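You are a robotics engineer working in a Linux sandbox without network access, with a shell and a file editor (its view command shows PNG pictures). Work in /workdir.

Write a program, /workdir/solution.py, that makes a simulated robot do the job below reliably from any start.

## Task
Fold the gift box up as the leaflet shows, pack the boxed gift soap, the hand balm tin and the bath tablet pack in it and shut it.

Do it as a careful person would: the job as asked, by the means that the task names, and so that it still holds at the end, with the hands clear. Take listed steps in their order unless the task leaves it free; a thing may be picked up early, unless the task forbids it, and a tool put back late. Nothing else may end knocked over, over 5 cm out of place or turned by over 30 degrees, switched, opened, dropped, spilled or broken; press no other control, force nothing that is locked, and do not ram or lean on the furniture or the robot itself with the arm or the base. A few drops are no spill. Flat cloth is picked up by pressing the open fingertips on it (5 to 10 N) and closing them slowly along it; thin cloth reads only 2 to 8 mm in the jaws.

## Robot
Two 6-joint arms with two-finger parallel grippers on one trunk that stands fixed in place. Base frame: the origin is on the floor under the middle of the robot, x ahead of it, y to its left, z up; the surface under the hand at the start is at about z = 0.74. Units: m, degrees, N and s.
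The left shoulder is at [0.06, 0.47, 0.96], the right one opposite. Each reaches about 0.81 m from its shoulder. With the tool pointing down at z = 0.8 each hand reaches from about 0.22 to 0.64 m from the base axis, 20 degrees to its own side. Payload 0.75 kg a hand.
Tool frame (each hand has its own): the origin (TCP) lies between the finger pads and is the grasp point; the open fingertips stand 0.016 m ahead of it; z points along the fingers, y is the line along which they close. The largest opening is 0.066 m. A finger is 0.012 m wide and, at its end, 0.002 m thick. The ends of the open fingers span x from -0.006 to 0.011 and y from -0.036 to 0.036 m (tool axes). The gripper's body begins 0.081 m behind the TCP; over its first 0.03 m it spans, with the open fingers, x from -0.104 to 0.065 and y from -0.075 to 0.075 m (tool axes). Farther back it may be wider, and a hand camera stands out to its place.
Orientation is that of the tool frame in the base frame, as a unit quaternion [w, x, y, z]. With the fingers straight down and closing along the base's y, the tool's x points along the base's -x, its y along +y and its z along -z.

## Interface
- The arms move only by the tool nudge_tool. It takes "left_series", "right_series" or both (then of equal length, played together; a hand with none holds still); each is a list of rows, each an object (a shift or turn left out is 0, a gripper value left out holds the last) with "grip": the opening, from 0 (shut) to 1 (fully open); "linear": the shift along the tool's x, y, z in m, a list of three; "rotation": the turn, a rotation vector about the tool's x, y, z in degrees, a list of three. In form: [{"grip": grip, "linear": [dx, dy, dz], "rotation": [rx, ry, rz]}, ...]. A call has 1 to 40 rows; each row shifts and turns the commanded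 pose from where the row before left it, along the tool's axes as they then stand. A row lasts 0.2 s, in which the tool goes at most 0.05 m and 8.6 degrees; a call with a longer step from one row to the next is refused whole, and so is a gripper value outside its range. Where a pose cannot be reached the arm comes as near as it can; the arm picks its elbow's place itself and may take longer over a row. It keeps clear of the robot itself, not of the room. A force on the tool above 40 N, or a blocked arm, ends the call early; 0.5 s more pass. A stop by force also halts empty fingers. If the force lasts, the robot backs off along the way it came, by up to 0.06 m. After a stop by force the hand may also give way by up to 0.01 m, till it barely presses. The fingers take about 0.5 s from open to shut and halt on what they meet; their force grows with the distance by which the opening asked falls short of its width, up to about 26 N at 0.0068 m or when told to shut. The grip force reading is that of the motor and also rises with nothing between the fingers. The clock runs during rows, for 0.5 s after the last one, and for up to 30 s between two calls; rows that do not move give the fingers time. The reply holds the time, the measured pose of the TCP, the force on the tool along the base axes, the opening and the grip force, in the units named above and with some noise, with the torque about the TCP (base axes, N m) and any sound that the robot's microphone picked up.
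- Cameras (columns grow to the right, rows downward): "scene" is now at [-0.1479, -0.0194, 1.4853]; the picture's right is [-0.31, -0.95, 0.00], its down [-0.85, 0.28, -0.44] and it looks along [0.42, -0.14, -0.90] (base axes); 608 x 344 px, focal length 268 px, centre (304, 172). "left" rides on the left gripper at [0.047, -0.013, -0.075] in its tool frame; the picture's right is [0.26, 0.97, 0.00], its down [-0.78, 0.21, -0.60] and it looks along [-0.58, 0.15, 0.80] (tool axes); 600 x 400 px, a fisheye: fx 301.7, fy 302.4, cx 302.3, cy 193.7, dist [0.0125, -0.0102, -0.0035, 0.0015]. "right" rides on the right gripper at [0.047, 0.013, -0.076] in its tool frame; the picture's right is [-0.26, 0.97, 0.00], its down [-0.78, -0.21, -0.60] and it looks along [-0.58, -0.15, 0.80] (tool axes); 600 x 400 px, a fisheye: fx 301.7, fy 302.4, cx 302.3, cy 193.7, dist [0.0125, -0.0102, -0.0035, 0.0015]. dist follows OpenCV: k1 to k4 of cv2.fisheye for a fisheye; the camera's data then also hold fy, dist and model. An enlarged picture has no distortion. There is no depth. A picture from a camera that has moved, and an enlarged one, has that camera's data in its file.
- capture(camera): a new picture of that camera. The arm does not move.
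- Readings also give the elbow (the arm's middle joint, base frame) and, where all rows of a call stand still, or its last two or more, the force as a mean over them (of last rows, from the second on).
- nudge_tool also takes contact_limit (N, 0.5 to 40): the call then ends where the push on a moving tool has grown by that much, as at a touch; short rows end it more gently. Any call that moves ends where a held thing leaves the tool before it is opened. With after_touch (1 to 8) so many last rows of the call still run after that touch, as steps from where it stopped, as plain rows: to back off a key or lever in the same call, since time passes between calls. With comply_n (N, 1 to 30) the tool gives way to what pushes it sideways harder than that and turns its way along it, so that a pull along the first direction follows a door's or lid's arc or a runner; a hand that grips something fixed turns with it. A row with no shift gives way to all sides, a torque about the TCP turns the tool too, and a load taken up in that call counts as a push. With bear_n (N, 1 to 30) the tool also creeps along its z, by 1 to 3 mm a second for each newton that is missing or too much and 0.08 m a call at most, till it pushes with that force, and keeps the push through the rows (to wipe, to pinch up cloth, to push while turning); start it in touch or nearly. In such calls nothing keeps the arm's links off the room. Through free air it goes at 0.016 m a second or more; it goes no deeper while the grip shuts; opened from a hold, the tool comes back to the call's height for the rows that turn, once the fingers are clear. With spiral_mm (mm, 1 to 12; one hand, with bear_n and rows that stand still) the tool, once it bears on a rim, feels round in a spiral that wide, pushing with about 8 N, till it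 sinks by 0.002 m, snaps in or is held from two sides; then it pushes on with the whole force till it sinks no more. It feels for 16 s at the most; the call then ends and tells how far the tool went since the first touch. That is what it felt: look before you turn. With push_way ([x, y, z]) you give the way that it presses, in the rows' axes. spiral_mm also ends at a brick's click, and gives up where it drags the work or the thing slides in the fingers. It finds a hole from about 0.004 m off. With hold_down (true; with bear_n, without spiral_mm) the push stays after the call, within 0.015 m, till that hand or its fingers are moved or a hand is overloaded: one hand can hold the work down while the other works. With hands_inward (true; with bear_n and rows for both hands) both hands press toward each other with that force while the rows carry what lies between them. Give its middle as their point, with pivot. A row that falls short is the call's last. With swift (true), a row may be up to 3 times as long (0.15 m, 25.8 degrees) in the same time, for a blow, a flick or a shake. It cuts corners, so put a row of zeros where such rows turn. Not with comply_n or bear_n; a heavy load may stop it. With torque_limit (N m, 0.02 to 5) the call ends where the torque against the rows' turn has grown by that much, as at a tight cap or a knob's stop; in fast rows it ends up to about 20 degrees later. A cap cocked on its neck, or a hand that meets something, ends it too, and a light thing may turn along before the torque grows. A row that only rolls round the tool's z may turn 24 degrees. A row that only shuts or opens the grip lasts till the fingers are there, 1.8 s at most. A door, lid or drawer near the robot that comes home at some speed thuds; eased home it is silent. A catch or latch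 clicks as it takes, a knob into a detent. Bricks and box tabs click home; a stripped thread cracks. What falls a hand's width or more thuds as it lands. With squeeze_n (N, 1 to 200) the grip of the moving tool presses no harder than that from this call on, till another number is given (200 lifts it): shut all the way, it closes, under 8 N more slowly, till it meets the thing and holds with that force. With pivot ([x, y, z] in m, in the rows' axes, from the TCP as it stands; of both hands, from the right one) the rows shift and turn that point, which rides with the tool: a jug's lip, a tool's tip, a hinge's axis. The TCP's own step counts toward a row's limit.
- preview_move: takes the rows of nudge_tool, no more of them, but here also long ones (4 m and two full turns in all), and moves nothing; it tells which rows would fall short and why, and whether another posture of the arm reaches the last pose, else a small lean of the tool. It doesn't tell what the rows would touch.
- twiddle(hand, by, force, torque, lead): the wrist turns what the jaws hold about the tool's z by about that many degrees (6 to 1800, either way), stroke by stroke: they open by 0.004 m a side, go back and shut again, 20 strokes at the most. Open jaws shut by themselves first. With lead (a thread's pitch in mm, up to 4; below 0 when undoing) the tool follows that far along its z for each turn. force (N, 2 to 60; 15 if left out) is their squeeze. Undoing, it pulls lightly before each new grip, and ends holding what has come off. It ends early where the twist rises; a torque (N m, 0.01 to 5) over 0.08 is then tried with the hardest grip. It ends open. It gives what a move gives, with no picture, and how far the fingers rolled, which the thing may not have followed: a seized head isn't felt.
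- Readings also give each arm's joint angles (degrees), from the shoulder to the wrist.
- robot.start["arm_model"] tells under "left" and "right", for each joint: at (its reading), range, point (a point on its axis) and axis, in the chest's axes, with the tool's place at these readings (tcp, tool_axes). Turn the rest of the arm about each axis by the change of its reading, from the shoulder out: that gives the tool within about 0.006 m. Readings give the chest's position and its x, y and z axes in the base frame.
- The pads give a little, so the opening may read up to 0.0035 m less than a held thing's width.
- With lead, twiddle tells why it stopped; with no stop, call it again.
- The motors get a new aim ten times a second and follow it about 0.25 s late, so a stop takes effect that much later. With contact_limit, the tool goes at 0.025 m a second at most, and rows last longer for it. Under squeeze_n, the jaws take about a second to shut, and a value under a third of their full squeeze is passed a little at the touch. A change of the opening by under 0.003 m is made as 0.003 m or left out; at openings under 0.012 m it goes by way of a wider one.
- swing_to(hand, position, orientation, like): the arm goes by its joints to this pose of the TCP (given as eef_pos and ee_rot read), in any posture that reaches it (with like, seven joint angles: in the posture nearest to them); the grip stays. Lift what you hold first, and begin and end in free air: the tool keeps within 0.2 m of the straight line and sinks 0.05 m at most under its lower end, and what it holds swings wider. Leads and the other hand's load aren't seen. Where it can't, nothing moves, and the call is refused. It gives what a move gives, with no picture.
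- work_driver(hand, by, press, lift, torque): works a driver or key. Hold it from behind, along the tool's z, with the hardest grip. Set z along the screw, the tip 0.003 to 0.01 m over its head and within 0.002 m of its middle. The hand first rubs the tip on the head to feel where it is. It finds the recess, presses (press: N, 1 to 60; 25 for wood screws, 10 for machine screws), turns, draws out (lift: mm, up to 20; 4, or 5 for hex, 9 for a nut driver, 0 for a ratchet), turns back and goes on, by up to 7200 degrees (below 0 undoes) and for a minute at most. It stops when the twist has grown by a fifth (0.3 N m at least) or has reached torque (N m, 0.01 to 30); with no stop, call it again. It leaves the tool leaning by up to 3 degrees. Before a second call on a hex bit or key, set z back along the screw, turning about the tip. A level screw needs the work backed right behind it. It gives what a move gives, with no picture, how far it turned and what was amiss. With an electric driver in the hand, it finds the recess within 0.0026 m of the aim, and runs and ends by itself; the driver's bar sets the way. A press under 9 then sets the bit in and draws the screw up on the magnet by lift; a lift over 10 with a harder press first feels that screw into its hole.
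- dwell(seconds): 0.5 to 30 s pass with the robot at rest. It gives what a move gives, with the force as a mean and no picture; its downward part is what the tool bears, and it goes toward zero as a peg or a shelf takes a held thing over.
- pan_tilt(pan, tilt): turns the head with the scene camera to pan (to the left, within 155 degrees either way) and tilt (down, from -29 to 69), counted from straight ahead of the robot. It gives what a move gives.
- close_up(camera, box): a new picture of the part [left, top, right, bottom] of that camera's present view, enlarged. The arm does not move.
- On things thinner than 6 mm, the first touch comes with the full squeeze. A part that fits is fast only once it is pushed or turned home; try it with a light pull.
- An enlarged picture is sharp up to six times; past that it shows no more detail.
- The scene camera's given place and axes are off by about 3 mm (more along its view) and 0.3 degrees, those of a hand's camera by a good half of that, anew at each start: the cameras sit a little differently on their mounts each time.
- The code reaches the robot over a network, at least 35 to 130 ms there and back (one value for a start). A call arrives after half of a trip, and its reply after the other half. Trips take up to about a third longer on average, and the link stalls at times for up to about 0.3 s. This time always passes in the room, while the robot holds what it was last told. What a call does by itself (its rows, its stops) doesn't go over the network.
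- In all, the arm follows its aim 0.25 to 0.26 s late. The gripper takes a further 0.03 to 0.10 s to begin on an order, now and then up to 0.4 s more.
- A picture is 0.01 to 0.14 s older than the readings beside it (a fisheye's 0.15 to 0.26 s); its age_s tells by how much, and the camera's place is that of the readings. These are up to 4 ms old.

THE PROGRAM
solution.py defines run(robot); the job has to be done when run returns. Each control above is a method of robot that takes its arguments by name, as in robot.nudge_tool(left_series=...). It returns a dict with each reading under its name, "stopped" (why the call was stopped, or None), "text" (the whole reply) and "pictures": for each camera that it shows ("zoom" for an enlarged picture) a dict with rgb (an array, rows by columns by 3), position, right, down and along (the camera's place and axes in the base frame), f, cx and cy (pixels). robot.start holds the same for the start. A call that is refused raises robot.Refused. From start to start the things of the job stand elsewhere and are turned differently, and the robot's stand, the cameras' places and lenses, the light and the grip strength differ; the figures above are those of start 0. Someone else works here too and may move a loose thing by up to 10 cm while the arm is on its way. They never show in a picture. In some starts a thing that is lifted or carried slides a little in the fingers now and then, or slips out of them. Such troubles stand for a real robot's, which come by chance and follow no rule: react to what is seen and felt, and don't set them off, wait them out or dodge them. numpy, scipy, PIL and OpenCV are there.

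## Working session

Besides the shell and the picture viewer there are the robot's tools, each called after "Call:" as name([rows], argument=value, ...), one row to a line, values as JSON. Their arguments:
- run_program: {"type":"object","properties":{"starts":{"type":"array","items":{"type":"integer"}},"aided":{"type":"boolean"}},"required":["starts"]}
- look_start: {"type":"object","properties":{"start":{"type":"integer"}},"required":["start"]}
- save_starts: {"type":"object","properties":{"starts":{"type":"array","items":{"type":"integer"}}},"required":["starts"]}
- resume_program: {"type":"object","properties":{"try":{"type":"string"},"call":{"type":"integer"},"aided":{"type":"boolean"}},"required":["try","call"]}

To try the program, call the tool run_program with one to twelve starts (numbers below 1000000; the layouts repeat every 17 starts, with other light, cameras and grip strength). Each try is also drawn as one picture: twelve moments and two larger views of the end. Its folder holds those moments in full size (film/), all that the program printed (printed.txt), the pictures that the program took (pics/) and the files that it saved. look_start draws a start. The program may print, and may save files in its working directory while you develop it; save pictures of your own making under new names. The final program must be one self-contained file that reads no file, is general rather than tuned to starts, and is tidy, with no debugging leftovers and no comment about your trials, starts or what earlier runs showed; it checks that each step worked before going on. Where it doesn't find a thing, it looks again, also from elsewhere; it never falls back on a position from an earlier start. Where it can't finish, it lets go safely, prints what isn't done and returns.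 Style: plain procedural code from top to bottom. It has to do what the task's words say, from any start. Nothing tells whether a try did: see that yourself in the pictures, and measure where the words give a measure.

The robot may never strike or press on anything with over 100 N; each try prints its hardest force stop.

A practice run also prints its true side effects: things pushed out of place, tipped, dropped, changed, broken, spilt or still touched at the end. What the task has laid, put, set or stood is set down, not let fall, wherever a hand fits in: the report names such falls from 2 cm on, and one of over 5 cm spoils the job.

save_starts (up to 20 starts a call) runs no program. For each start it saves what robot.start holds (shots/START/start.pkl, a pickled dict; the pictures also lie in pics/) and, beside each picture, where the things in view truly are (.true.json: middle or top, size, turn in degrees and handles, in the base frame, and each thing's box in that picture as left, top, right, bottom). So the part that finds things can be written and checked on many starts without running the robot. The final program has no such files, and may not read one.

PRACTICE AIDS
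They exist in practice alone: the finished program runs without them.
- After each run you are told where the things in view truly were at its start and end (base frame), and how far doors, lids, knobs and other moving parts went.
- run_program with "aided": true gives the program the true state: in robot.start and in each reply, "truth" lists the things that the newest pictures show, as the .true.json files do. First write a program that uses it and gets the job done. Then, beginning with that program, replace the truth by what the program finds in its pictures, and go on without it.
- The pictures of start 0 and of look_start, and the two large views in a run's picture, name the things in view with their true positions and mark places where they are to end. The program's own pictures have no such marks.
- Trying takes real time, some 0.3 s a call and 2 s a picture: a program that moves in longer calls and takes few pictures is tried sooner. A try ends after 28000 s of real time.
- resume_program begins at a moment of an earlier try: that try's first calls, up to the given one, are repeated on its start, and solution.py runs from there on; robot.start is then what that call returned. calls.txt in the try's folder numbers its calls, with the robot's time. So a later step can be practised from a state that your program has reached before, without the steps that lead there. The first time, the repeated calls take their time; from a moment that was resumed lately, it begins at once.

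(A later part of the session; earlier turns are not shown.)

```bash
cd /workdir && cat dev/model.py dev/vision.py dev/setup.py
```

```text
# ---------------------------------------------------------------- the blank
# Box frame: origin under the middle of the floor, x to the right side, y to the lid. Sizes in mm, on the flat blank.
CARD = 3.0


def mirrored(points):
    return [(-x, y) for x, y in reversed(points)]


def both_halves(points):
    return points + mirrored(points)


def blank_panels():
    """name: (parent, hinge point, hinge axis, outline); a positive turn about the axis folds the panel up."""
    panels = {
        'floor': (None, (0, 0), (1, 0), both_halves([(86.5, -81.6), (86.5, 81.6)])),
        'front': ('floor', (0, -81.6), (-1, 0), both_halves([(87.5, -134.6), (87.5, -81.6)])),
        'top': ('front', (0, -134.6), (-1, 0), both_halves([(84, -141.3), (84, -134.6)])),
        'inner': ('top', (0, -141.3), (-1, 0), both_halves([(29, -192), (32, -195), (63, -195), (66, -192),
                                                            (81, -192), (84, -141.3)])),
        'back': ('floor', (0, 81.6), (1, 0), both_halves([(86.5, 81.6), (86.5, 134.5)])),
        'lid': ('back', (0, 134.5), (1, 0), both_halves([(82.3, 134.5), (82.3, 288)])),
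        'flap': ('lid', (0, 288), (1, 0), both_halves([(77.5, 288), (65.7, 333)]))}
    side = [(86.5, -78.5), (139.3, -78.5), (139.3, 78.5), (86.5, 78.5)]
    ear = [(90, 78.5), (137.6, 78.5), (137.6, 118), (128, 138.3), (90, 138.3)]
    wing = [(82.3, 141.5), (92, 143.5), (101.5, 149), (110, 158), (118.5, 172), (126.7, 190.5), (126.7, 264),
            (82.3, 281)]
    for name, s, flip in (('right', 1, list), ('left', -1, mirrored)):
        panels[name] = ('floor', (86.5 * s, 0), (0, -s), flip(side))
        panels[name + ' back ear'] = (name, (0, 78.2), (1, 0), flip(ear))
        panels[name + ' front ear'] = (name, (0, -78.2), (-1, 0), flip([(x, -y) for x, y in reversed(ear)]))
        panels[name + ' wing'] = ('lid', (82.1 * s, 0), (0, -s), flip(wing))
    return panels


PANELS = blank_panels()
BOX = {'x': 0.0, 'y': 0.0, 'yaw': 0.0, **{name: 0.0 for name in PANELS if name != 'floor'}}


def panel_frames(box):
    """name: (turn, shift) that take flat blank coordinates (mm, z from the card's middle) to the base frame (m)."""
    frames = {'floor': (rz(box['yaw']) / 1000, np.array([box['x'], box['y'], TABLE + CARD / 2000]))}
    for name, (parent, point, axis, _) in PANELS.items():
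        if parent:
            spin, shift = frames[parent]
            fold = rx(axis[0] * box[name]) if axis[0] else ry(axis[1] * box[name])
            point = np.array([*point, 0.0])
            frames[name] = (spin @ fold, shift + spin @ (point - fold @ point))
    return frames


def panel_corners(box, z=0.0):
    """name: the panel's corners in the base frame, so many mm off the card's middle."""
    return {name: np.c_[PANELS[name][3], np.full(len(PANELS[name][3]), z)] @ spin.T + shift
            for name, (spin, shift) in panel_frames(box).items()}


def box_outline(box):
    """Points along the edges of all panels."""
    return np.vstack([corners + (np.roll(corners, -1, 0) - corners) * k
                      for corners in panel_corners(box).values() for k in (0, 0.25, 0.5, 0.75)])


def at(x, y, z):
    """A point given in mm in the box frame, in the base frame."""
    return np.array([BOX['x'], BOX['y'], TABLE]) + rz(BOX['yaw']) @ np.array([x, y, z]) / 1000


def in_box(point):
    return rz(-BOX['yaw']) @ (point - at(0, 0, 0)) * 1000


def blank_mask(scale, yaw, size):
    """The flat blank seen from above, in a square picture around the floor's middle."""
    mask = np.zeros((size, size), np.uint8)
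    for _, _, _, outline in PANELS.values():
        points = np.array(outline) @ rz(yaw)[:2, :2].T / 1000 * scale + (size - 1) / 2
        cv2.fillPoly(mask, [np.round(points * 16).astype(np.int32)], 1, shift=4)
    return mask


def blank_rim():
    """Points along the flat blank's outer edge, with their outward directions."""
    mask = cv2.morphologyEx(blank_mask(1000, 0, 801), cv2.MORPH_CLOSE, np.ones((7, 7), np.uint8))
    points, outward = [], []
    for _, _, _, outline in PANELS.values():
        for a, b in zip(np.array(outline, float), np.roll(np.array(outline, float), -1, 0)):
            count = int(np.linalg.norm(b - a) / 6)
            normal = unit([(b - a)[1], -(b - a)[0]])
            for k in range(count):
                point = a + (b - a) * (k + 0.5) / count
                if not any(mask[tuple(np.round(point + normal * d + 400).astype(int)[::-1])] for d in (3, 8)):
                    points.append([*point, CARD / 2])
                    outward.append([*normal, 0])
    return np.array(points), np.array(outward)


# ---------------------------------------------------------------- cameras
MOUNT = {camera: np.zeros(6) for camera in HANDS + ('scene',)}    # mm and degrees, in the camera's own axes


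def make_view(picture, camera):
    u, _, vt = np.linalg.svd(np.c_[picture['right'], picture['down'], picture['along']])
    rgb = cv2.GaussianBlur(picture['rgb'].astype(np.float32), (0, 0), 0.8) + 4
    log = np.log(rgb)
    return dict(picture, camera=camera, axes=u @ vt, q=ARM[camera]['q'] if camera in HANDS else None,
                light=log.mean(2), green=log[..., 1] - 0.6 * log[..., 0] - 0.4 * log[..., 2],
                warm=log[..., 0] - log[..., 2])


def look(robot, camera):
    if camera in HANDS:
        wait(robot, 0.5)
    return make_view(robot.capture(camera=camera)['pictures'][camera], camera)


def camera_pose(view, offset=None, mount=None):
    """Where the camera truly was."""
    camera, place, axes = view['camera'], view['position'], view['axes']
    mount = MOUNT[camera] if mount is None else mount
    place, axes = place + axes @ mount[:3] / 1000, axes @ rx(mount[3]) @ ry(mount[4]) @ rz(mount[5])
    if camera in HANDS:
        read_tip, read_axes = forward(camera, view['q'])
        tip, true_axes = forward(camera, view['q'] + (ARM[camera]['offset'] if offset is None else offset))
        error = true_axes @ read_axes.T
        place, axes = tip + error @ (place - read_tip), error @ axes
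    return place, axes


def project(view, points, pose=None):
    place, axes = pose or camera_pose(view)
    d = (points - place) @ axes
    if view.get('model') == 'fisheye':
        r = np.hypot(d[..., 0], d[..., 1]) + 1e-9
        t = np.arctan2(r, d[..., 2])
        scale = t * np.polyval([*view['dist'][::-1], 1], np.minimum(t, 1.4) ** 2) / r
    else:
        scale = 1 / np.maximum(d[..., 2], 1e-3)
    return np.stack([view['cx'] - 0.5 + view['f'] * d[..., 0] * scale,
                     view['cy'] - 0.5 + view.get('fy', view['f']) * d[..., 1] * scale], -1)


def sample(image, pixels):
    pixels = np.clip(pixels, -10, 5000).astype(np.float32)
    return cv2.remap(image, pixels[..., 0], pixels[..., 1], cv2.INTER_LINEAR, borderValue=float('nan'))


def zoom(robot, view, points, margin=6):
    """An enlarged scene picture that holds these points."""
    pixels = project(view, np.array(points))
    width, height = 2 * round(view['cx']), 2 * round(view['cy'])
    low = np.clip(pixels.min(0) - margin, 0, [width - 20, height - 20])
    high = np.clip(pixels.max(0) + margin, low + 20, [width, height])
    reply = robot.close_up(camera='scene', box=[int(v) for v in (*low, *high)])
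    LAST['truth'] = reply.get('truth', [])  # DEBUG
    return make_view(reply['pictures']['zoom'], 'scene')


GRID = 0.002
GRID_X, GRID_Y = np.meshgrid(np.arange(-0.1, 0.95, GRID), np.arange(-0.75, 0.95, GRID))


def from_above(view, height):
    """The view's light, green and warm maps laid on a level plane."""
    pixels = project(view, np.dstack([GRID_X, GRID_Y, np.full_like(GRID_X, height)]))
    return [sample(view[name], pixels) for name in ('light', 'green', 'warm')]


def table_colour(light, green):
    """The table's typical lightness and greenness."""
    near = (GRID_X > 0.25) & (GRID_X < 0.6) & (np.abs(GRID_Y) < 0.5) & (light > np.log(45))
    table = near & (green > np.percentile(green[near], 25) + 0.06)
    return np.median(light[table]), np.median(green[table])


def view_table(view):
    """The table's light, green and warm in this view: those of its greener pixels."""
    maps = np.stack([view[key][::3, ::3].ravel() for key in ('light', 'green', 'warm')])
    maps = maps[:, maps[0] > np.percentile(maps[0], 90) - 1.0]
    return np.median(maps[:, maps[1] > np.percentile(maps[1], 90) - 0.07], axis=1)


def find_blank(view):
    """Match the blank's outline, card within and table around; returns how well it fits (0 to 1)."""
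    light, green, _ = from_above(view, TABLE + CARD / 1000)
    table_light, table_green = table_colour(light, green)
    seen = light > table_light - 0.8
    card = np.where(seen, np.clip((table_green - 0.09 - green) / 0.04, -1, 1), 0).astype(np.float32)[::2, ::2]
    best = (-1,)
    for yaw in range(-180, 180, 3):
        mask = blank_mask(0.5 / GRID, yaw, 181)
        kernel = np.ones((9, 9), np.uint8)
        inner, outer = mask - cv2.erode(mask, kernel), cv2.dilate(mask, kernel) - mask
        pattern = (0.3 * mask / mask.sum() + 0.2 * inner / inner.sum() - 0.5 * outer / outer.sum()).astype(np.float32)
        _, score, _, (i, j) = cv2.minMaxLoc(cv2.matchTemplate(card, pattern, cv2.TM_CCORR))
        best = max(best, (score, GRID_X[0, 2 * (i + 90)], GRID_Y[2 * (j + 90), 0], yaw))
    BOX.update(x=best[1], y=best[2], yaw=float(best[3]))
    return best[0]


# ---------------------------------------------------------------- calibration on the flat blank
RIM, RIM_OUT = blank_rim()
OFFSET_SPREAD = np.array([1.0, 1.0, 1.2, 2.5, 2.5, 3.0])
MOUNT_SPREAD = {'left': np.repeat([1.5, 0.2], 3), 'right': np.repeat([1.5, 0.2], 3),
                'scene': np.array([3, 3, 6, 0.3, 0.3, 0.3])}


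def rim_points(x, y, yaw, points):
    return points @ rz(yaw).T / 1000 + [x, y, TABLE + CARD / 2000]


def match_rim(view, place, reach):
    """For each rim point, the nearest card-to-table edge across it: (indices, pixels, directions)."""
    pose = camera_pose(view)
    pixels, ahead, beside = (project(view, rim_points(*place, RIM + d), pose)
                             for d in (0, RIM_OUT, np.cross(RIM_OUT, EZ)))
    along = (beside - pixels) / (np.linalg.norm(beside - pixels, axis=1, keepdims=True) + 1e-9)
    across = along[:, ::-1] * [1, -1]
    across *= np.sign(np.sum(across * (ahead - pixels), 1, keepdims=True))
    steps = np.arange(-reach - 4, reach + 4.1, 0.5)
    ray = pixels[:, None] + across[:, None] * steps[:, None]
    light, green = sample(view['light'], ray), sample(view['green'], ray)
    with np.errstate(invalid='ignore'):
        rise = green[:, 16:] - green[:, :-16]
        good = (rise > 0.07) & (light[:, :-16] > np.log(60)) & (light[:, 16:] > np.log(35))
        good &= light[:, :-16] > light[:, 16:] - 0.05
    drop = np.exp(light[:, 6:-10]) - np.exp(light[:, 10:-6])
    score = np.where(good, rise if reach > 6 else drop, 0)
    peak = np.clip(score.argmax(1), 1, score.shape[1] - 2)
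    rows = np.arange(len(peak))
    before, top, after = (score[rows, peak + d] for d in (-1, 0, 1))
    fine = np.clip((after - before) / np.maximum(2 * (2 * top - before - after), 1e-6), -0.5, 0.5)
    found = np.flatnonzero((top > 0) & (before > 0) & (after > 0))
    return found, (pixels + across * (steps[8:-8][peak] + 0.5 * fine)[:, None])[found], across[found]


def least_misfit(misfit, start, spread, centre, softness):
    """Robust Gauss-Newton fit of values that are known beforehand to within their spread of the centre."""
    x = np.array(start, float)
    for _ in range(3):
        r = misfit(x)
        slope = np.stack([(misfit(x + 1e-3 * spread * e) - r) / 1e-3 for e in np.eye(len(x))], 1)
        for _ in range(3):
            weight = 1 / (softness ** 2 + r ** 2)
            normal = slope.T @ (slope * weight[:, None]) + np.eye(len(x))
            step = np.linalg.solve(normal, -slope.T @ (weight * r) - (x - centre) / spread)
            x, r = x + step * spread, r + slope @ step
    return x, r, np.sqrt(np.diag(np.linalg.inv(normal))) * spread


def calibrate(views, reaches):
    """Fit the blank's place, the joints' zero errors and the cameras' seats to the views; returns matches per view."""
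    cameras = list(MOUNT)

    def unpack(x):
        return x[:3], {c: x[3 + 6 * i:9 + 6 * i] for i, c in enumerate(cameras)}, {'left': x[21:27], 'right': x[27:]}

    def misfit(x):
        place, mounts, offsets = unpack(x)
        parts = []
        for view, (found, pixels, across) in zip(views, matches):
            pose = camera_pose(view, offsets.get(view['camera']), mounts[view['camera']])
            parts.append(np.sum((project(view, rim_points(*place, RIM[found]), pose) - pixels) * across, 1))
        return np.concatenate(parts)

    spread = np.concatenate([[0.05, 0.05, 10], *(MOUNT_SPREAD[c] for c in cameras), OFFSET_SPREAD, OFFSET_SPREAD])
    for reach in reaches:
        place = [BOX['x'], BOX['y'], BOX['yaw']]
        matches = [match_rim(view, place, view.pop('reach', 4) if reach == 0 else reach) for view in views]
        x = np.concatenate([place, *MOUNT.values(), *(ARM[hand]['offset'] for hand in HANDS)])
        x, r, _ = least_misfit(misfit, x, spread, np.r_[place, np.zeros(30)], max(2.0, reach / 3))
        place, mounts, offsets = unpack(x)
        BOX.update(x=place[0], y=place[1], yaw=place[2])
        MOUNT.update(mounts)
        for hand in HANDS:
            ARM[hand]['offset'] = offsets[hand]
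    ends = np.cumsum([len(found) for found, _, _ in matches])[:-1]
    return [int(np.sum(np.abs(part) < 1.5)) for part in np.split(r, ends)], np.split(r, ends)


# ---------------------------------------------------------------- getting ready
def posture(lean_x, lean_y, roll, yaw=0.0):
    """Tool axes: the wrist leans toward +x and +y by these degrees; at roll 0 the jaws close along y."""
    z = -unit([np.tan(np.radians(lean_x)), np.tan(np.radians(lean_y)), 1])
    y = unit(np.cross(z, rz(roll) @ -EX))
    return rz(yaw) @ np.c_[np.cross(y, z), y, z]


PARK = {hand: (np.array([0.29, -0.45 * MIRROR[hand], 0.98]), posture(0, 0, 0)) for hand in HANDS}


SCENE = {}


def survey(robot):
    for hand in HANDS:
        swing(robot, hand, *PARK[hand])
    note(robot.pan_tilt(pan=8, tilt=52))
    scene = look(robot, 'scene')
    if find_blank(scene) < 0.4:
        raise Trouble('the flat gift box is not in sight')
    views = [zoom(robot, scene, rim_points(BOX['x'], BOX['y'], BOX['yaw'], RIM))]
    calibrate(views, [25, 12, 5, 3])
    y = BOX['y']
    stations = {'left': [(0.33, y + 0.15, 0.92, -10, 25, -100), (0.34, y - 0.02, 0.90, 0, 25, 0),
                         (0.35, y - 0.02, 0.92, 0, 0, 80), (0.33, y + 0.08, 0.87, 10, 10, -50)],
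                'right': [(0.33, min(y - 0.12, 0.06), 0.92, -15, -30, 100), (0.33, min(y - 0.1, 0.03), 0.92, -10, -20, 10),
                          (0.33, min(y - 0.1, -0.02), 0.90, 0, -5, 60), (0.34, min(y - 0.04, 0.09), 0.88, -20, -35, 45)]}
    for hand in HANDS:
        for *tip, lean_x, lean_y, roll in stations[hand]:
            swing(robot, hand, np.array(tip), posture(lean_x, lean_y, roll))
            views.append(look(robot, hand))
        swing(robot, hand, *PARK[hand])
    return scene, views, calibrate(views, [40, 25, 12, 5, 3, 3])
```

```bash
cd /workdir && cat dev/things.py dev/hands.py dev/room.py
```

```text
# ---------------------------------------------------------------- finding the gifts
GIFT_SIZES = {'soap': (75, 48, 22), 'tin': (48, 48, 20), 'tablets': (85, 36, 20)}    # mm, in the order of packing
GIFT_AREA = ((0.21, -0.44), (0.70, 0.20))
GIFTS = {}
FINE = 0.001


def gift_rim(name):
    """Points on the four sides of a gift's top (of the tin: its label), in mm, and their outward directions."""
    k = np.linspace(-0.85, 0.85, 12)
    if name == 'tin':
        outward = np.array([np.c_[cos_sin(90 * side + 45 * k)] for side in range(4)])
        return 21.5 * outward, outward
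    half = np.array(GIFT_SIZES[name][:2]) / 2
    outward = np.array([np.tile(np.round(cos_sin(90 * side)), (len(k), 1)) for side in range(4)])
    return (outward + outward[..., ::-1] * k[:, None]) * half, outward


def gift_likeness(name, light, green, warm, table):
    """How much each spot has this gift's colours, from 0 to 1."""
    def rising(value, low, high):
        return np.clip((value - low) / (high - low), 0, 1)

    light, green, warm = light - table[0], green - table[1], warm - table[2]
    lit = rising(light, -1.1, -0.8)
    if name == 'soap':
        return lit * rising(-green - 0.5 * warm, 0.2, 0.28)
    if name == 'tin':
        return lit * rising(warm, 0.33, 0.5) * rising(-green, 0.08, 0.14)
    ink = cv2.morphologyEx(light, cv2.MORPH_BLACKHAT, np.ones((7, 7), np.uint8))
    return cv2.dilate(rising(ink, 0.08, 0.2) * lit * rising(green, -0.08, -0.03), np.ones((3, 3), np.uint8))


def fit_gift(name, colours, likeness, start):
    """Lay the gift's outline on the edges near this cell of the maps: (score, x, y, yaw)."""
    rim, outward = gift_rim(name)
    best = (0, *start, 0)
    for reach, step, yaws in ((21, 3, np.arange(0, 180, 5)), (3, 1, np.arange(-5, 5.1, 1))):
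        shifts = np.mgrid[-reach:reach + 1:step, -reach:reach + 1:step].reshape(2, -1).T + best[1:3]
        tried = []
        for yaw in [0] if name == 'tin' else best[3] + yaws:
            def read(image, points):
                cells = np.round(shifts[:, None, None] + points @ rz(yaw)[:2, :2].T).astype(int)
                return image[np.clip(cells[..., 1], 0, len(image) - 1), np.clip(cells[..., 0], 0, image.shape[1] - 1)]

            width = 1 + step / 2
            contrast = (read(colours, rim - width * outward) - read(colours, rim + width * outward)).mean(2)
            sides = np.sqrt(np.minimum(np.linalg.norm(contrast, axis=2), 1.2))
            inside = np.mean([read(likeness, rim * k).mean((1, 2)) for k in (0.25, 0.5, 0.75)], axis=0)
            score = (sides.mean(1) + sides.min(1)) / 2 * np.minimum(1, inside / 0.35)
            tried.append((score.max(), *shifts[score.argmax()], yaw))
        best = max(tried)
    return best


def find_gift(view, name, low, high):
    """Look for a gift between these corners of the table: (score, place of its top's middle, yaw)."""
    x, y = np.meshgrid(*(np.arange(a, b, FINE) for a, b in zip(low, high)))
    top = TABLE + GIFT_SIZES[name][2] / 1000
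    pixels = project(view, np.dstack([x, y, np.full_like(x, top)]))
    table = view_table(view)
    maps = [np.nan_to_num(sample(view[key], pixels), nan=fill) for key, fill in zip(('light', 'green', 'warm'), table)]
    likeness = gift_likeness(name, *maps, table).astype(np.float32)
    colours = np.dstack(maps) * [1, 2, 1]
    heat, found = cv2.GaussianBlur(likeness, (0, 0), 12), []
    for _ in range(3):
        _, peak, _, cell = cv2.minMaxLoc(heat)
        score, i, j, yaw = fit_gift(name, colours, likeness, cell)
        found.append((score * min(1, peak / 0.4), np.array([low[0] + i * FINE, low[1] + j * FINE, top]), float(yaw)))
        cv2.circle(heat, cell, 35, 0, -1)
    return max(found, key=lambda hit: hit[0])


def gift_distance(gift, points):
    """mm from a gift's outline to each point, seen from above."""
    local = np.abs(1000 * (points - gift['place']) @ rz(gift['yaw']))[:, :2]
    if gift['name'] == 'tin':
        return np.linalg.norm(local, axis=1) - 24
    beyond = local - np.array(GIFT_SIZES[gift['name']][:2]) / 2
    return np.linalg.norm(np.maximum(beyond, 0), axis=1) + np.minimum(beyond.max(1), 0)


def loose_gifts():
    return [gift for gift in GIFTS.values() if not gift['packed']]


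# ---------------------------------------------------------------- hand poses, in box-frame terms
OPENING, TIP_EDGE = 66.0, (-1.5, 10.3)    # mm: the jaws' widest gap, and a fingertip's two corners along the tool's x
OWN = {'left': 1.0, 'right': -1.0}        # each hand's own side along y
OTHER = {'left': 'right', 'right': 'left'}
NO_PUSH = np.zeros(3)
SIDES = {1: 'right', -1: 'left'}

# Where a flat panel is caught: a point on its hinge, the ways out to its edge and along it, its length, which way
# round the hand is, the nip in N and how far the hand tilts once the panel stands.
EDGES = {'right': dict(hinge=np.array([86.5, 45, 0]), out=EX, along=EY, length=52.8, flip=-1, nip=12, upright=32),
         'left': dict(hinge=np.array([-86.5, 55, 0]), out=-EX, along=-EY, length=52.8, flip=1, nip=8.5, upright=3),
         'front': dict(hinge=np.array([-55, -81.6, 0]), out=-EY, along=EX, length=113.4, flip=-1, nip=5, upright=0),
         'back': dict(hinge=np.array([-20, 81.6, 0]), out=EY, along=EX, length=251.4, flip=1, nip=5, upright=32)}

# Where the card is held down while the other hand works: hand, x, y, lean and opening.
HOLDS = {'flat': ('left', 0, 20, 10, 66), 'right': ('right', -30, -30, 30, 50), 'left': ('right', 40, -58, 30, 36),
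         'front ear': ('left', 0, 100, 30, 66), 'back ear': ('right', 0, -115, 30, 66),
         'front': ('left', 30, 15, 25, 40), 'lid': ('right', 0, -15, 24, 66)}


def placed(point, axes, opening, push=NO_PUSH, finger=NO_PUSH, corner=NO_PUSH):
    """The pose that puts the fingertips at a point: between them, or with the pad of the finger that lies toward
    `finger`; with the tip's middle, or with its corner that lies toward `corner`."""
    across = np.sign(axes[:, 1] @ finger) * (opening / 2 + 0.5)
    along = np.mean(TIP_EDGE) + np.sign(axes[:, 0] @ corner) * np.ptp(TIP_EDGE) / 2
    spin = rz(BOX['yaw'])
    return pose(at(*(point - across * axes[:, 1] - along * axes[:, 0])), spin @ axes, opening / OPENING, spin @ push)


def holding(spot, height=2, force=0.0):
    hand, x, y, lean, opening = HOLDS[spot]
    axes = posture(0, lean * OWN[hand], 90 * OWN[hand])
    return placed(np.array([x, y, height]), axes, opening, -force * EZ, corner=OWN[hand] * EY)


def edge_axes(edge, tilt, twist):
    z = -unit(edge['out'] * np.tan(np.radians(8)) + edge['along'] * np.tan(np.radians(tilt)) + EZ)
    y = unit(np.cross(edge['along'], z)) * edge['flip']
    return turn(np.cross(edge['along'], edge['out']), twist) @ np.c_[np.cross(y, z), y, z]


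def catching(edge, gap, height, push=NO_PUSH, tilt=-3, twist=14):
    """One corner of a fingertip beside a flat panel's edge."""
    height += np.ptp(TIP_EDGE) * max(0, cos_sin(tilt)[1])
    point = edge['hinge'] + edge['out'] * (edge['length'] + gap) + EZ * height
    return placed(point, edge_axes(edge, tilt, twist), OPENING, push, edge['out'], -edge['along'])


def carrying(edge, angle, nip=0.0, bend=0.0, depth=9.0):
    """That finger under the panel's end, with the panel at this angle."""
    c, s = cos_sin(angle)
    radial, normal = c * edge['out'] + s * EZ, c * EZ - s * edge['out']
    point = edge['hinge'] + 1.5 * EZ + edge['length'] * radial - 1.5 * normal + 10 * edge['along']
    point -= depth * (EZ if angle < 90 else radial)
    axes = edge_axes(edge, np.interp(angle, [20, 70], [32, edge['upright']]), 0)
    return placed(point, axes, OPENING, bend * normal - nip * radial, edge['out'], edge['along'])


def forking(s, e, angle, opening, force=0.0, height=None, back=1.5):
    """The jaws on both sides of an ear of side s (front e = -1, back e = 1) that stands at this angle."""
    def ways(a):
        c, n = cos_sin(a)
        return np.array([-s * n, e * c, 0]), np.array([-s * c, -e * n, 0])

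    radial, normal = ways(angle)
    z = -unit(EZ - normal * np.tan(np.radians(8)))
    x = unit(np.cross(np.cross(z, ways(max(angle, 2))[0]), z)) * s
    point = np.array([s * 88, e * 78.2, height or np.interp(angle, [45, 110], [13, 32])]) + 45 * radial - back * normal
    return placed(point, np.c_[x, np.cross(z, x), z], opening, force * normal, finger=-normal)


def squaring(s, x, z, force=0.0):
    """A finger outside a side wall."""
    return placed(np.array([s * x, 30, z]), posture(6 * s, 0, -90), 40, -s * force * EX, finger=s * EX)


def astride(y, z, lean, opening, push=NO_PUSH, finger=EY):
    """The jaws across the front wall, over a tab."""
    return placed(np.array([-45, y, z]), posture(0, -lean, 0), opening, push, finger=finger)


def rolling(angle):
    """A finger on the inner wall, which points into the box at this angle above the level."""
    c, s = cos_sin(angle)
    y, z = -75 + 34 * c - 2 * s, 54 + 34 * s + 2 * c
    lean = np.interp(angle, [-70, -15], [0, 25])
    return astride(y, z, lean, 50 if angle > 0 else (y + 84.5) / cos_sin(lean)[0], 4 * np.array([0, s, -c]))


def on_front(x, y, z, lean, opening, force=0.0):
    """Both fingertips on top of the front wall."""
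    return placed(np.array([x, y, z]), posture(0, -lean, -90), opening, -force * EZ)


def lid_ways(angle):
    """Along and square to a panel of the lid that points up from the table by this angle."""
    c, s = cos_sin(angle)
    return np.array([0, c, s]), np.array([0, -s, c])


def lid_hinge(back):
    return np.array([0, 81.6, 1.5]) + 52.9 * lid_ways(back)[0]


def lid_slope():
    return BOX['back'] + BOX['lid']


def scooping(angle, lean, depth, opening, pull=0.0):
    """A finger under the end of the straight lid."""
    radial, normal = lid_ways(angle)
    axes = posture(0, lean, 0)
    point = np.array([-10, 81.6, 1.5]) + 251 * radial - 1.5 * normal + depth * axes[:, 2]
    return placed(point, axes, opening, pull * radial, finger=EY)


def on_wing(s, angle, opening, back=0.0):
    """The jaws on both faces of a wing that stands at this angle."""
    along, inward = lid_ways(lid_slope())
    c, n = cos_sin(angle)
    radial, normal = s * c * EX + n * inward, c * inward - s * n * EX
    z = -unit(along + radial * np.tan(np.radians(np.interp(angle, [10, 90], [0, 35]))))
    point = lid_hinge(BOX['back']) + 82.1 * s * EX + 114 * along + 30 * radial - back * z
    return placed(point, np.c_[np.cross(-normal, z), -normal, z], opening)


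def crimping(x, behind, opening, back=0.0):
    """The jaws on both faces of the lid, with the lower finger so far behind it."""
    along, inward = lid_ways(lid_slope())
    point = lid_hinge(BOX['back']) + (110 + back) * along + x * EX - behind * inward
    return placed(point, np.c_[-EX, -inward, -along], opening, finger=-inward)


def on_flap(slope, angle, opening, back=0.0):
    """The jaws on both faces of the flap, with the lid at this slope."""
    radial, normal = lid_ways(slope + angle)
    point = lid_hinge(slope - BOX['lid']) + 153.5 * lid_ways(slope)[0] + (20 + back) * radial
    return placed(point, np.c_[-EX, -normal, -radial], opening)


def behind_lid(slope, gap=0.0, force=0.0, out=132, lean=0):
    """Both fingertips on the outside of the lid, so far out from its hinge."""
    along, inward = lid_ways(slope)
    point = lid_hinge(min(slope - max(BOX['lid'], 0) * (slope < 89), 89)) + out * along - (1.5 + gap) * inward
    axes = posture(0, lean + np.interp(slope, [26, 90, 135, 180], [70, 18, 12, 14]), -90)
    return placed(point, axes, 50, force * inward, corner=inward + 0.01 * EY)


def behind_box(gap, z=42, force=0.0):
    return placed(np.array([0, 84.5 + gap, z]), posture(0, 30, -90), 50, -force * EY, corner=-EY)


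def tucking(slope, flap, force=0.0, back=0.0):
    """One fingertip on the lid and the other on its flap."""
    along, inward = lid_ways(slope)
    radial, normal = lid_ways(slope + flap)
    corner = lid_hinge(88) + 153.5 * along
    upper, lower = corner - 18 * along - 1.5 * inward, corner + 30 * radial - 1.5 * normal
    y = unit(upper - lower)
    z = np.cross(-EX, y)
    return placed((upper + lower) / 2 - back * z, np.c_[-EX, y, z], np.linalg.norm(upper - lower) - 1,
                  force * normal + 0.5 * inward * (back == 0))


def on_lid(y, z, lean, force=0.0):
    return placed(np.array([0, y, z]), posture(0, -lean, 0), 46, -force * EZ, finger=EY)


# ---------------------------------------------------------------- room to work in
PLATFORM_X, PLATFORM_Z = 0.165, 0.833
HAND_BODY = np.array([(x, y * side, z) for side in (1, -1) for x, y, z in (
    (4, 38, 0), (4, 60, -70), (-30, 75, -90), (32, 75, -90), (-30, 75, -127), (32, 75, -127), (65, 28, -85),
    (65, 28, -108), (-115, 23, -105), (-115, 23, -155), (32, 32, -235), (-32, 32, -235))]) / 1000
ROOM = {}
STRETCHED = 38.0    # degrees: the elbow's angle at the end of the useful reach
ROOMY = 22.0    # mm or degrees: more leeway than this is no better


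def to_grid(points):
    return (np.asarray(points)[..., :2] - [GRID_X[0, 0], GRID_Y[0, 0]]) / GRID


def map_room(view):
    """How far each place is from the end of the bare table, and from things that stand on it."""
    light, green, _ = from_above(view, TABLE)
    with np.errstate(invalid='ignore'):
        bare = (green > table_colour(light, green)[1] - 0.1).astype(np.uint8)
    ours = np.zeros_like(bare)
    for corners in panel_corners(BOX).values():
        cv2.fillPoly(ours, [np.round(to_grid(corners)).astype(np.int32)], 1)
    for gift in GIFTS.values():
        cv2.circle(ours, np.round(to_grid(gift['place'] + [0.008, 0, 0])).astype(int).tolist(), 26, 1, -1)
    ours = cv2.dilate(ours, np.ones((5, 5), np.uint8)) * (np.nan_to_num(light) > table_colour(light, green)[0] - 1)
    bare = cv2.morphologyEx(bare | ours, cv2.MORPH_CLOSE, np.ones((5, 5), np.uint8))
    for name, free in (('table', bare), ('things', bare | (GRID_X < 0.35))):
        ROOM[name] = 1000 * GRID * (cv2.distanceTransform(free, cv2.DIST_L2, 5)
                                    - cv2.distanceTransform(1 - free, cv2.DIST_L2, 5))


def room_at(name, points):
    i, j = np.clip(np.round(to_grid(points)).astype(int), 0, np.array(GRID_X.shape[::-1]) - 1).T
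    return ROOM[name][j, i]


def clearance(points):
    """mm between these points and the platform or what stands on the table; the leaflet leans back."""
    platform = np.hypot(np.maximum(points[:, 0] - PLATFORM_X, 0), np.maximum(points[:, 2] - PLATFORM_Z, 0))
    return min(1000 * platform.min(), (room_at('things', points) + 400 * (points[:, 2] - TABLE)).min())


def leeway(hand, tip, axes, *_):
    """How far a pose is from the arm's limits (degrees) and from what is around (mm)."""
    q = inverse(hand, tip, axes)
    if q is None:
        return -100.0
    return min((q - LOW).min(), (HIGH - q).min(), q[2] - STRETCHED, clearance(tip + HAND_BODY @ axes.T) - 8)


def riding(hand, *poses):
    """Poses of a hand as they stand to the box."""
    return [(hand, in_box(tip), rz(-BOX['yaw']) @ axes) for tip, axes, *_ in poses]


def box_leeway(place, outline, poses, enough=-np.inf):
    """The least leeway of the box's outline and of poses that ride with it, were it at this place."""
    spin, middle = rz(place[2]), np.array([place[0], place[1], TABLE])
    points = middle + outline @ spin.T / 1000
    least = min([ROOMY, clearance(points) + 8] + [gift_distance(gift, points).min() - 10 for gift in loose_gifts()])
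    for hand, tip, axes in poses:
        if least <= enough:
            break
        tip, axes = middle + spin @ tip / 1000, spin @ axes
        least = min(least, leeway(hand, tip, axes))
        if tip[2] < TABLE + 0.012:
            least = min(least, room_at('table', tip + HAND_BODY[[0, 12]] @ axes.T).min() + 8)
    return least


def best_place(poses):
    """Where the box should lie for these poses: (its leeway as it lies, the best leeway, that place)."""
    outline = (box_outline(BOX) - at(0, 0, 0)) @ rz(BOX['yaw']) * 1000
    here = np.array([BOX['x'], BOX['y'], BOX['yaw']])
    places = np.stack(np.meshgrid(np.arange(0.29, 0.46, 0.01), np.arange(-0.05, 0.11, 0.01),
                                  np.arange(-20, 21, 4.0)), -1).reshape(-1, 3)
    costs = np.linalg.norm((places - here) * [40, 40, 0.08], axis=1) + 0.1 * np.abs(places[:, 2])
    best, best_score = here, -np.inf
    for k in np.argsort(costs):
        if ROOMY - costs[k] <= best_score:
            break
        score = box_leeway(places[k], outline, poses, best_score + costs[k]) - costs[k]
        if score > best_score:
            best, best_score = places[k], score
    return box_leeway(here, outline, poses), box_leeway(best, outline, poses), best
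```

```bash
cd /workdir && cat dev/folds.py
```

```text
# ---------------------------------------------------------------- coming, holding and sliding
HELD = {'spot': None}


def arrive(robot, hand, target, clear=0.1):
    """Swing to this height over a pose and come down to it."""
    over = (np.r_[target[0][:2], max(TABLE + clear, target[0][2])], target[1], target[2])
    swing(robot, hand, *over[:2])
    move(robot, hand, over, over, target, step=0.04)


def lift(robot, hand, clear=0.1):
    tip, axes = goal(hand)[:2]
    move(robot, hand, (tip, axes), (np.r_[tip[:2], max(tip[2], TABLE + clear)], axes))


def leave(robot, hand, clear=0.1):
    lift(robot, hand, clear)
    swing(robot, hand, *PARK[hand])


def release(robot):
    if HELD['spot']:
        leave(robot, HOLDS[HELD['spot']][0])
    HELD['spot'] = None


def hold(robot, spot):
    """Press the card to the table with both fingertips; returns whether they have met the spot."""
    hand = HOLDS[spot][0]
    release(robot)
    arrive(robot, hand, holding(spot, 12))
    HELD['spot'] = spot
    move(robot, hand, holding(spot), holding(spot, force=20), step=0.006)
    observe(robot)
    if np.linalg.norm((where(hand)[0] - holding(spot)[0])[:2]) > 0.014:
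        release(robot)
    return HELD['spot'] == spot


def drag(robot, x, y, yaw):
    """Slide the box to this place under the hand that holds it."""
    hand = HOLDS[HELD['spot']][0]
    tip, axes, grip, _ = goal(hand)
    start_tip, start_axes = where(hand)
    middle = at(0, 0, 0)
    spin = rz(yaw - BOX['yaw'])
    end = np.array([x, y, TABLE]) + spin @ (tip - middle)
    pull = unit(end - tip) * 6 - EZ * 12
    move(robot, hand, (tip, axes, grip, pull), (end, spin @ axes, grip, pull), step=0.015)
    insist(robot, hand, unit(end - tip), 14, 0.003)
    move(robot, hand, (end, spin @ axes, grip, -EZ * 20))
    now_tip, now_axes = where(hand)
    turned = rotvec(now_axes @ start_axes.T)[2]
    middle = now_tip + rz(turned) @ (middle - start_tip)
    BOX.update(x=middle[0], y=middle[1], yaw=BOX['yaw'] + turned)
    observe(robot)


def prepare(robot, spot, poses):
    """Have the box held at this spot, in a place with room for these riding poses."""
    hand = HOLDS[spot][0]
    poses = poses + riding(hand, holding(spot), holding(spot, 95))
    drags = 0
    for _ in range(8):
        in_reach = min(leeway(hand, *holding(spot, z)) for z in (2, 95)) > 0
        wanted = spot if in_reach or HELD['spot'] == spot else HELD['spot'] or 'flat'
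        if wanted != HELD['spot'] and not hold(robot, wanted):
            continue
        now, best, place = best_place(poses + riding(HOLDS[wanted][0], holding(wanted)))
        say('plan %s: %.0f -> %.0f at %s' % (wanted, now, best, np.round(place * [1000, 1000, 1])))
        if wanted == spot and now >= min(best - 5 - 2 * drags, 12 - 2 * drags):
            return
        drag(robot, *place)
        drags += 1
    raise Trouble('the box could not be brought to a place with room')


def together(robot, hand, path, force=NO_PUSH):
    """Follow a path while the other hand, which holds the card, takes up this sideways force as well."""
    tip, axes, grip, push = goal(OTHER[hand])
    braced = route(OTHER[hand], [(tip, axes, grip, rz(BOX['yaw']) @ force + EZ * push[2])])
    play(robot, **{hand: path, OTHER[hand]: braced})


# ---------------------------------------------------------------- folding one panel
def catch(robot, hand, edge, harder=0):
    """Catch a flat panel's edge with one corner of a fingertip, lift it a little by friction and roll the other
    corner under it."""
    nip = edge['nip'] + harder
    arrive(robot, hand, catching(edge, 8, 12))
    move(robot, hand, catching(edge, 8, -1), catching(edge, 8, -1, -2 * EZ), step=0.005)
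    table = in_box(where(hand)[0])[2] - in_box(catching(edge, 8, 0)[0])[2]
    push = -nip * edge['out'] - EZ
    together(robot, hand, route(hand, [catching(edge, 0, table - 1), catching(edge, 0, table - 1, push)], 0.003),
             0.4 * nip * edge['out'])
    say('nipped %.1f' % table, hand)
    move(robot, hand, *(catching(edge, -0.5, table, push, *how) for how in ((12, 14), (34, 14), (34, 0))), step=0.003)
    say('rolled', hand)


def bend_side(robot, hand, name, harder, angle=158):
    """Bend a side far over and hold it there, so that it springs back to upright."""
    edge, start = EDGES[name], max(20, BOX[name] - 15)
    if BOX[name] < 35:
        catch(robot, hand, edge, harder)
    else:
        arrive(robot, hand, carrying(edge, start))
    way = [carrying(edge, a, max(0, 8 - a / 9) * (start == 20), 3, 6 + a / 45) for a in np.arange(start, angle - 19, 10)]
    together(robot, hand, route(hand, way, 0.01))
    move(robot, hand, carrying(edge, angle, 0, 9), step=0.008)
    for _ in range(3):
        wait(robot, 3)
        insist(robot, hand, rz(BOX['yaw']) @ (cos_sin(angle)[0] * EZ - cos_sin(angle)[1] * edge['out']), 16)
    say('bent', hand)
    move(robot, hand, *(carrying(edge, a) for a in np.arange(angle - 15, 64, -15)), step=0.015)
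    leave(robot, hand)


def bend_ear(robot, hand, s, e, start, angle, seconds):
    """Take an ear between the loosely open jaws and swing it inward about its hinge."""
    arrive(robot, hand, forking(s, e, start, 48, back=25))
    move(robot, hand, forking(s, e, start, 24),
         *(forking(s, e, a, np.interp(a, [-30, -5], [24, 13]), 0.7) for a in np.linspace(start, angle, 30)[1:]))
    say('ear bent', hand)
    wait(robot, seconds)
    move(robot, hand, *(forking(s, e, a, 18) for a in np.arange(angle - 10, 90, -5)), forking(s, e, 85, 36, back=18))
    leave(robot, hand)


def square_side(robot, hand, s):
    """Push a side upright, till its ears stand on the floor."""
    arrive(robot, hand, squaring(s, 108, 42))
    move(robot, hand, squaring(s, 87, 42, 2), step=0.008)
    say('square', hand)
    move(robot, hand, squaring(s, 106, 42))
    leave(robot, hand)


def raise_front(robot, hand, harder):
    edge = EDGES['front']
    catch(robot, hand, edge, harder)
    way = [carrying(edge, a, max(0, 4 - a / 12), 1.5, 6 + a / 8) for a in np.arange(12, 97, 6)]
    together(robot, hand, route(hand, way, 0.012))
    say('wall up', hand)
    move(robot, hand, *(carrying(edge, a, depth=18) for a in (90, 75, 60, 45)))
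    leave(robot, hand, 0.13)


def roll_inner(robot, hand):
    """Push the leaning front wall upright, roll the inner wall over the ears and work its tabs into their slots."""
    end_y = min(-81.6 - 113.4 * cos_sin(BOX['front'])[0], -150)
    end_z = min(113.4 * cos_sin(BOX['front'])[1], 80)
    arrive(robot, hand, astride(end_y - 20, end_z, 25, 50), 0.14)
    move(robot, hand, astride(end_y - 8, end_z - 22, 25, 50), astride(-140, 58, 25, 50))
    move(robot, hand, astride(-115, 78, 25, 50), astride(-85, 88, 25, 50, 2 * EY), step=0.012)
    say('pushed', hand)
    move(robot, hand, *(rolling(a) for a in np.arange(75, -81, -7.75)), step=0.008)
    say('rolled', hand)
    seat_tabs(robot, hand)


def seat_tabs(robot, hand):
    """Squeeze the inner wall against the front wall and draw it down, then press on the top of both."""
    def low(opening, force=0.0):
        return astride(-83.5, 5, 0, opening, -force * EZ, finger=-EY)

    move(robot, hand, astride(-84, 20, 0, 30, finger=-EY), low(32), step=0.005)
    move(robot, hand, *(low(opening) for opening in (24, 24, 16, 16, 12, 12, 8, 8, 0, 0, 0)))
    say('squeezed', hand)
    move(robot, hand, low(0, 18))
    wait(robot, 2.5)
    say('drawn', hand)
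    move(robot, hand, low(0), *[astride(-92, 6, 0, 34, finger=-EY)] * 3)
    leave(robot, hand)
    observe(robot)
    arrive(robot, hand, on_front(-30, -71, 66, 0, 20))
    settle(robot, hand)
    move(robot, hand, on_front(-30, -71, 56, 0, 20, 5), on_front(-30, -71, 56, 0, 20, 16), step=0.004)
    wait(robot, 1)
    say('pressed', hand)
    leave(robot, hand)


def raise_back(robot, hand, harder):
    """Lift the lid's end, pinch it and swing it up till the back wall stands against the ears."""
    catch(robot, hand, EDGES['back'], harder)
    way = [carrying(EDGES['back'], 3, 4, 1, 6), scooping(6, 30, 8, 66, -3), scooping(9, 48, 22, 66, -1),
           scooping(24, 60, 30, 40)]
    together(robot, hand, route(hand, way, 0.012))
    move(robot, hand, scooping(28, 62, 30, 20), scooping(28, 62, 30, 8), *[scooping(28, 62, 30, 0)] * 3)
    say('pinched', hand)
    move(robot, hand, *(scooping(a, 90 - a, 30, 0, 4) for a in np.arange(32, 97, 4)))
    say('back up', hand)
    wait(robot, 4)
    move(robot, hand, *(scooping(a, 90 - a, 30, 0) for a in np.arange(90, 54, -5)))
    move(robot, hand, scooping(52, 38, 30, 30), scooping(50, 38, 30, 30), scooping(50, 38, -15, 30))
    leave(robot, hand, 0.25)


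def bend_wing(robot, hand, s, angle=128):
    """Pinch a wing of the sloping lid and turn it inward about its hinge."""
    start = BOX[SIDES[s] + ' wing']
    arrive(robot, hand, on_wing(s, start, 40, 55), 0.15)
    move(robot, hand, on_wing(s, start, 40), *[on_wing(s, start, 0)] * 3)
    move(robot, hand, *(on_wing(s, a, 0) for a in np.linspace(start, angle, 21)[1:]))
    say('wing bent', hand)
    wait(robot, 4)
    rest = 0.6 * angle
    move(robot, hand, *(on_wing(s, a, 0) for a in np.arange(angle - 7, rest, -7)))
    move(robot, hand, on_wing(s, rest, 24), on_wing(s, rest, 24), on_wing(s, rest, 24, 55))
    leave(robot, hand, 0.19)


def crimp_wing(robot, hand, s, gap, seconds):
    """With one finger behind the lid, push a half-bent wing over with the other and squeeze it down."""
    arrive(robot, hand, crimping(114 * s, 20, 52, 55), 0.15)
    move(robot, hand, crimping(114 * s, 20, 52))
    move(robot, hand, crimping(80 * s, 20, 52), crimping(58 * s, 6, 40), step=0.012)
    say('pushed', hand)
    move(robot, hand, crimping(48 * s, 2, 30), *[crimping(46 * s, 2, gap)] * 2, step=0.012)
    say('crimped', hand)
    wait(robot, seconds)
    move(robot, hand, *[crimping(46 * s, 8, 60)] * 2, crimping(46 * s, 8, 60, 60))
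    move(robot, hand, crimping(46 * s, 8, 60, 125))
    leave(robot, hand, 0.19)


def bend_flap(robot, hand, angle=135, low=15):
    """Pinch the lid's flap and turn it over, lowering the lid to make room for the wrist."""
    slope, start, rest = lid_slope(), BOX['flap'], 0.6 * angle
    arrive(robot, hand, on_flap(slope, start, 40, 45), 0.15)
    move(robot, hand, on_flap(slope, start, 40), *[on_flap(slope, start, 0)] * 3)
    move(robot, hand, *(on_flap(*both, 0) for both in np.linspace((slope, start), (low, angle), 21)[1:]))
    say('flap bent', hand)
    wait(robot, 4)
    move(robot, hand, *(on_flap(*both, 0) for both in np.linspace((low, angle), (slope, rest), 11)[1:]))
    move(robot, hand, on_flap(slope, rest, 24), on_flap(slope, rest, 24), on_flap(slope, rest, 24, 45))
    leave(robot, hand, 0.2)


def push_lid_over(robot):
    """With the right hand on the front wall, push the lid over till its wings are inside the sides."""
    slope = lid_slope()
    arrive(robot, 'right', on_front(0, -77, 66, 50, 50))
    move(robot, 'right', on_front(0, -77, 58, 50, 50, 10), step=0.004)
    arrive(robot, 'left', behind_lid(slope, 12, out=205), 0.15)
    move(robot, 'left', behind_lid(slope, 12))
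    move(robot, 'left', *(behind_lid(a, 0, 0.7) for a in np.linspace(slope, 140, 22)))
    say('pushed', 'left', 'right')
    move(robot, 'right', on_front(0, -77, 58, 50, 50), on_front(0, -150, 80, 50, 50))
    leave(robot, 'right')
    move(robot, 'left', behind_lid(150, 0, 1), behind_lid(152, 0, 1, 75, 40))


def tuck_flap(robot):
    """Take the lid over from the left hand, which then backs the box, and steer the flap in behind the front wall."""
    slope, flap = lid_slope(), BOX['flap']
    arrive(robot, 'right', tucking(slope, flap, back=50), 0.15)
    move(robot, 'right', tucking(slope, flap, back=10), tucking(slope + 1, flap), step=0.01)
    move(robot, 'left', behind_lid(slope, 15, 0, 75, 40), behind_box(15, 115), behind_box(15), behind_box(0))
    say('blocked', 'left', 'right')
    play(robot, right=route('right', [tucking(156, 90, 1.5), tucking(158, 105, 2.5), tucking(159, 113, 3)], 0.004),
         left=route('left', [behind_box(0, force=f) for f in (1, 2, 2.5)]))
    move(robot, 'right', tucking(163, 110, 3), tucking(167, 106, 2.5), step=0.004)
    say('entered', 'left', 'right')
    play(robot, right=route('right', [on_lid(-50, 85, 25, 1)], 0.006), left=route('left', [behind_box(0)]))
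    move(robot, 'right', on_lid(-52, 75, 8, 1.5), on_lid(-55, 57, 5, 3), on_lid(-55, 56, 5, 7), step=0.005)
    say('pressed', 'left', 'right')
    wait(robot, 3)
    move(robot, 'left', behind_box(15))
    leave(robot, 'left')
    leave(robot, 'right')


# ---------------------------------------------------------------- carrying the gifts
GIFT_SEATS = {'soap': (30, 22, 30), 'tin': (-43, 25, 20), 'tablets': (-22, -28, 30)}    # x, y and the most lean there


def gripping(place, yaw, grasp, height, opening):
    """The jaws across a gift that lies with its length along yaw, with the pads' middle at this height."""
    twist, lean, roll = grasp
    axes = rz(yaw + twist) @ posture(lean, 0, 0) @ rz(roll)
    tip = np.r_[place[:2], TABLE + height / 1000] + axes @ [-np.mean(TIP_EDGE), 0, 7] / 1000
    return pose(tip, axes, opening / OPENING)


def grasps(gift, most_lean):
    """(turn against the gift's length, lean along it, roll), the more upright ones first."""
    twists = range(0, 360, 15) if gift['name'] == 'tin' else (0, 180)
    return [(twist, -lean, roll) for lean in range(0, most_lean + 1, 5) for twist in twists for roll in (0, 180)]


def grasp_leeway(hand, gift, grasp):
    """The least leeway of a hand that takes a gift, also between its open fingers and the other gifts."""
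    low, high = (gripping(gift['place'], gift['yaw'], grasp, z, OPENING) for z in (13, 92))
    half = GIFT_SIZES[gift['name']][1] / 2 + 9
    fingers = low[0] + np.array([(x, y * side, 0) for x in (-6, 15) for y in (half, half + 7)
                                 for side in (1, -1)]) @ low[1].T / 1000
    others = [gift_distance(other, fingers).min() * 3 + 6 for other in loose_gifts() if other is not gift]
    return min([ROOMY, leeway(hand, *low), leeway(hand, *high)] + others)


def carry_leeway(hand, gift, grasp, place, yaw):
    start, end = (gripping(p, y, grasp, 92, 0) for p, y in ((gift['place'], gift['yaw']), (place, yaw)))
    path = [start] + line(start, end, 0.05, 20) + [gripping(place, yaw, grasp, 13, 0)]
    least = min(leeway(hand, *step) for step in path)
    if least > -50 and np.abs(np.diff([inverse(hand, *step[:2]) for step in path], axis=0)).max() > 60:
        return -100.0
    return min(least, ROOMY)


def plan_packing(gift):
    """(leeway, grasp, place, yaw) of the right hand's best way to put a gift in its seat."""
    *seat, most_lean = GIFT_SEATS[gift['name']]
    plans = []
    for grasp in grasps(gift, most_lean):
        least, yaw = grasp_leeway('right', gift, grasp), BOX['yaw'] - grasp[0]
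        if least > 0:
            least = min(least, carry_leeway('right', gift, grasp, at(*seat, 0), yaw))
        plans.append((least + 0.15 * grasp[1], least, grasp, at(*seat, 0), yaw))
    return max(plans, key=lambda plan: plan[0])[1:]


def plan_shifting(gift, zone):
    """(hand, grasp, place, height) to take a gift out of this zone of points, or else nearer to the right hand."""
    others = [other for other in loose_gifts() if other is not gift]
    outline, plans = box_outline(BOX), []
    spots = [np.array([x, y, 0]) for x in np.arange(0.27, 0.56, 0.02) for y in np.arange(-0.37, 0.06, 0.02)]
    for spot in spots:
        there = dict(gift, place=spot)
        if (room_at('table', spot) < 55 or gift_distance(there, outline).min() < 25
                or any(gift_distance(other, spot[None])[0] < 78 for other in others)):
            continue
        way = np.linspace(gift['place'], spot, 12)
        blocked = any(gift_distance(other, way[1:]).min() < 55 for other in others)
        blocked |= any(gift_distance(dict(gift, place=p), outline).min() < 5 for p in way[2:])
        far = max(0, np.linalg.norm((spot - shoulder('right'))[:2]) - 0.46)
        cost = (gift_distance(there, zone).min() < 40) + 3 * far + 0.1 * blocked + np.linalg.norm(way[-1, :2] - way[0, :2])
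        plans.append((cost, spot, 45 if blocked else 18))
    plans.sort(key=lambda plan: plan[0])
    for least in (8, 0):
        for hand in ('right', 'left'):
            usable = sorted(((grasp_leeway(hand, gift, grasp), grasp) for grasp in grasps(gift, 35)),
                            key=lambda pair: -pair[0] - 0.3 * pair[1][1])
            usable = [grasp for room, grasp in usable if room > least][:6]
            for _, spot, height in plans if usable else ():
                for grasp in usable:
                    if carry_leeway(hand, gift, grasp, spot, gift['yaw']) > least:
                        return hand, grasp, spot, height
    raise Trouble('the %s is out of reach' % gift['name'])


def take_gift(robot, hand, gift, grasp):
    """Look at a gift from close above and grip it; returns whether it is in the jaws."""
    width = GIFT_SIZES[gift['name']][1]

    def at_height(z, opening=min(OPENING, width + 18)):
        return gripping(gift['place'], gift['yaw'], grasp, z, opening)

    arrive(robot, hand, at_height(70, OPENING))
    if not sight_gift(robot, hand, gift) or grasp_leeway(hand, gift, grasp) < -3:
        return False
    move(robot, hand, at_height(70), at_height(42))
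    settle(robot, hand)
    move(robot, hand, at_height(13), step=0.012)
    if where(hand)[0][2] > goal(hand)[0][2] + 0.008:
        return False
    move(robot, hand, *[at_height(13, 0)] * 6, squeeze_n=10)
    say('gripped', hand)
    if abs(1000 * LAST[hand + '_opening'] - width + 1) > 5:
        move(robot, hand, *[at_height(13)] * 3, squeeze_n=200)
        return False
    return True


def carry_gift(robot, hand, gift, grasp, place, yaw, height, floor):
    """Move a gift at this height and set it down on the table or the box's floor; returns whether it got there."""
    width = GIFT_SIZES[gift['name']][1]
    arrived = take_gift(robot, hand, gift, grasp)
    if arrived:
        try:
            move(robot, hand, gripping(gift['place'], gift['yaw'], grasp, height, 0), carrying=True)
            move(robot, hand, gripping(place, yaw, grasp, height, 0), carrying=True)
            settle(robot, hand)
            move(robot, hand, gripping(place, yaw, grasp, floor + 12, 0), step=0.012, carrying=True)
            arrived = 1000 * LAST[hand + '_opening'] > width - 10
        except Trouble as trouble:
            if 'left the tool' not in str(trouble):
                raise
            arrived = False
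        say('down', hand)
        tip, axes = goal(hand)[:2]
        move(robot, hand, *[(tip, axes, (width + 6) / OPENING)] * 3, squeeze_n=200)
    leave(robot, hand)
    return arrived
```

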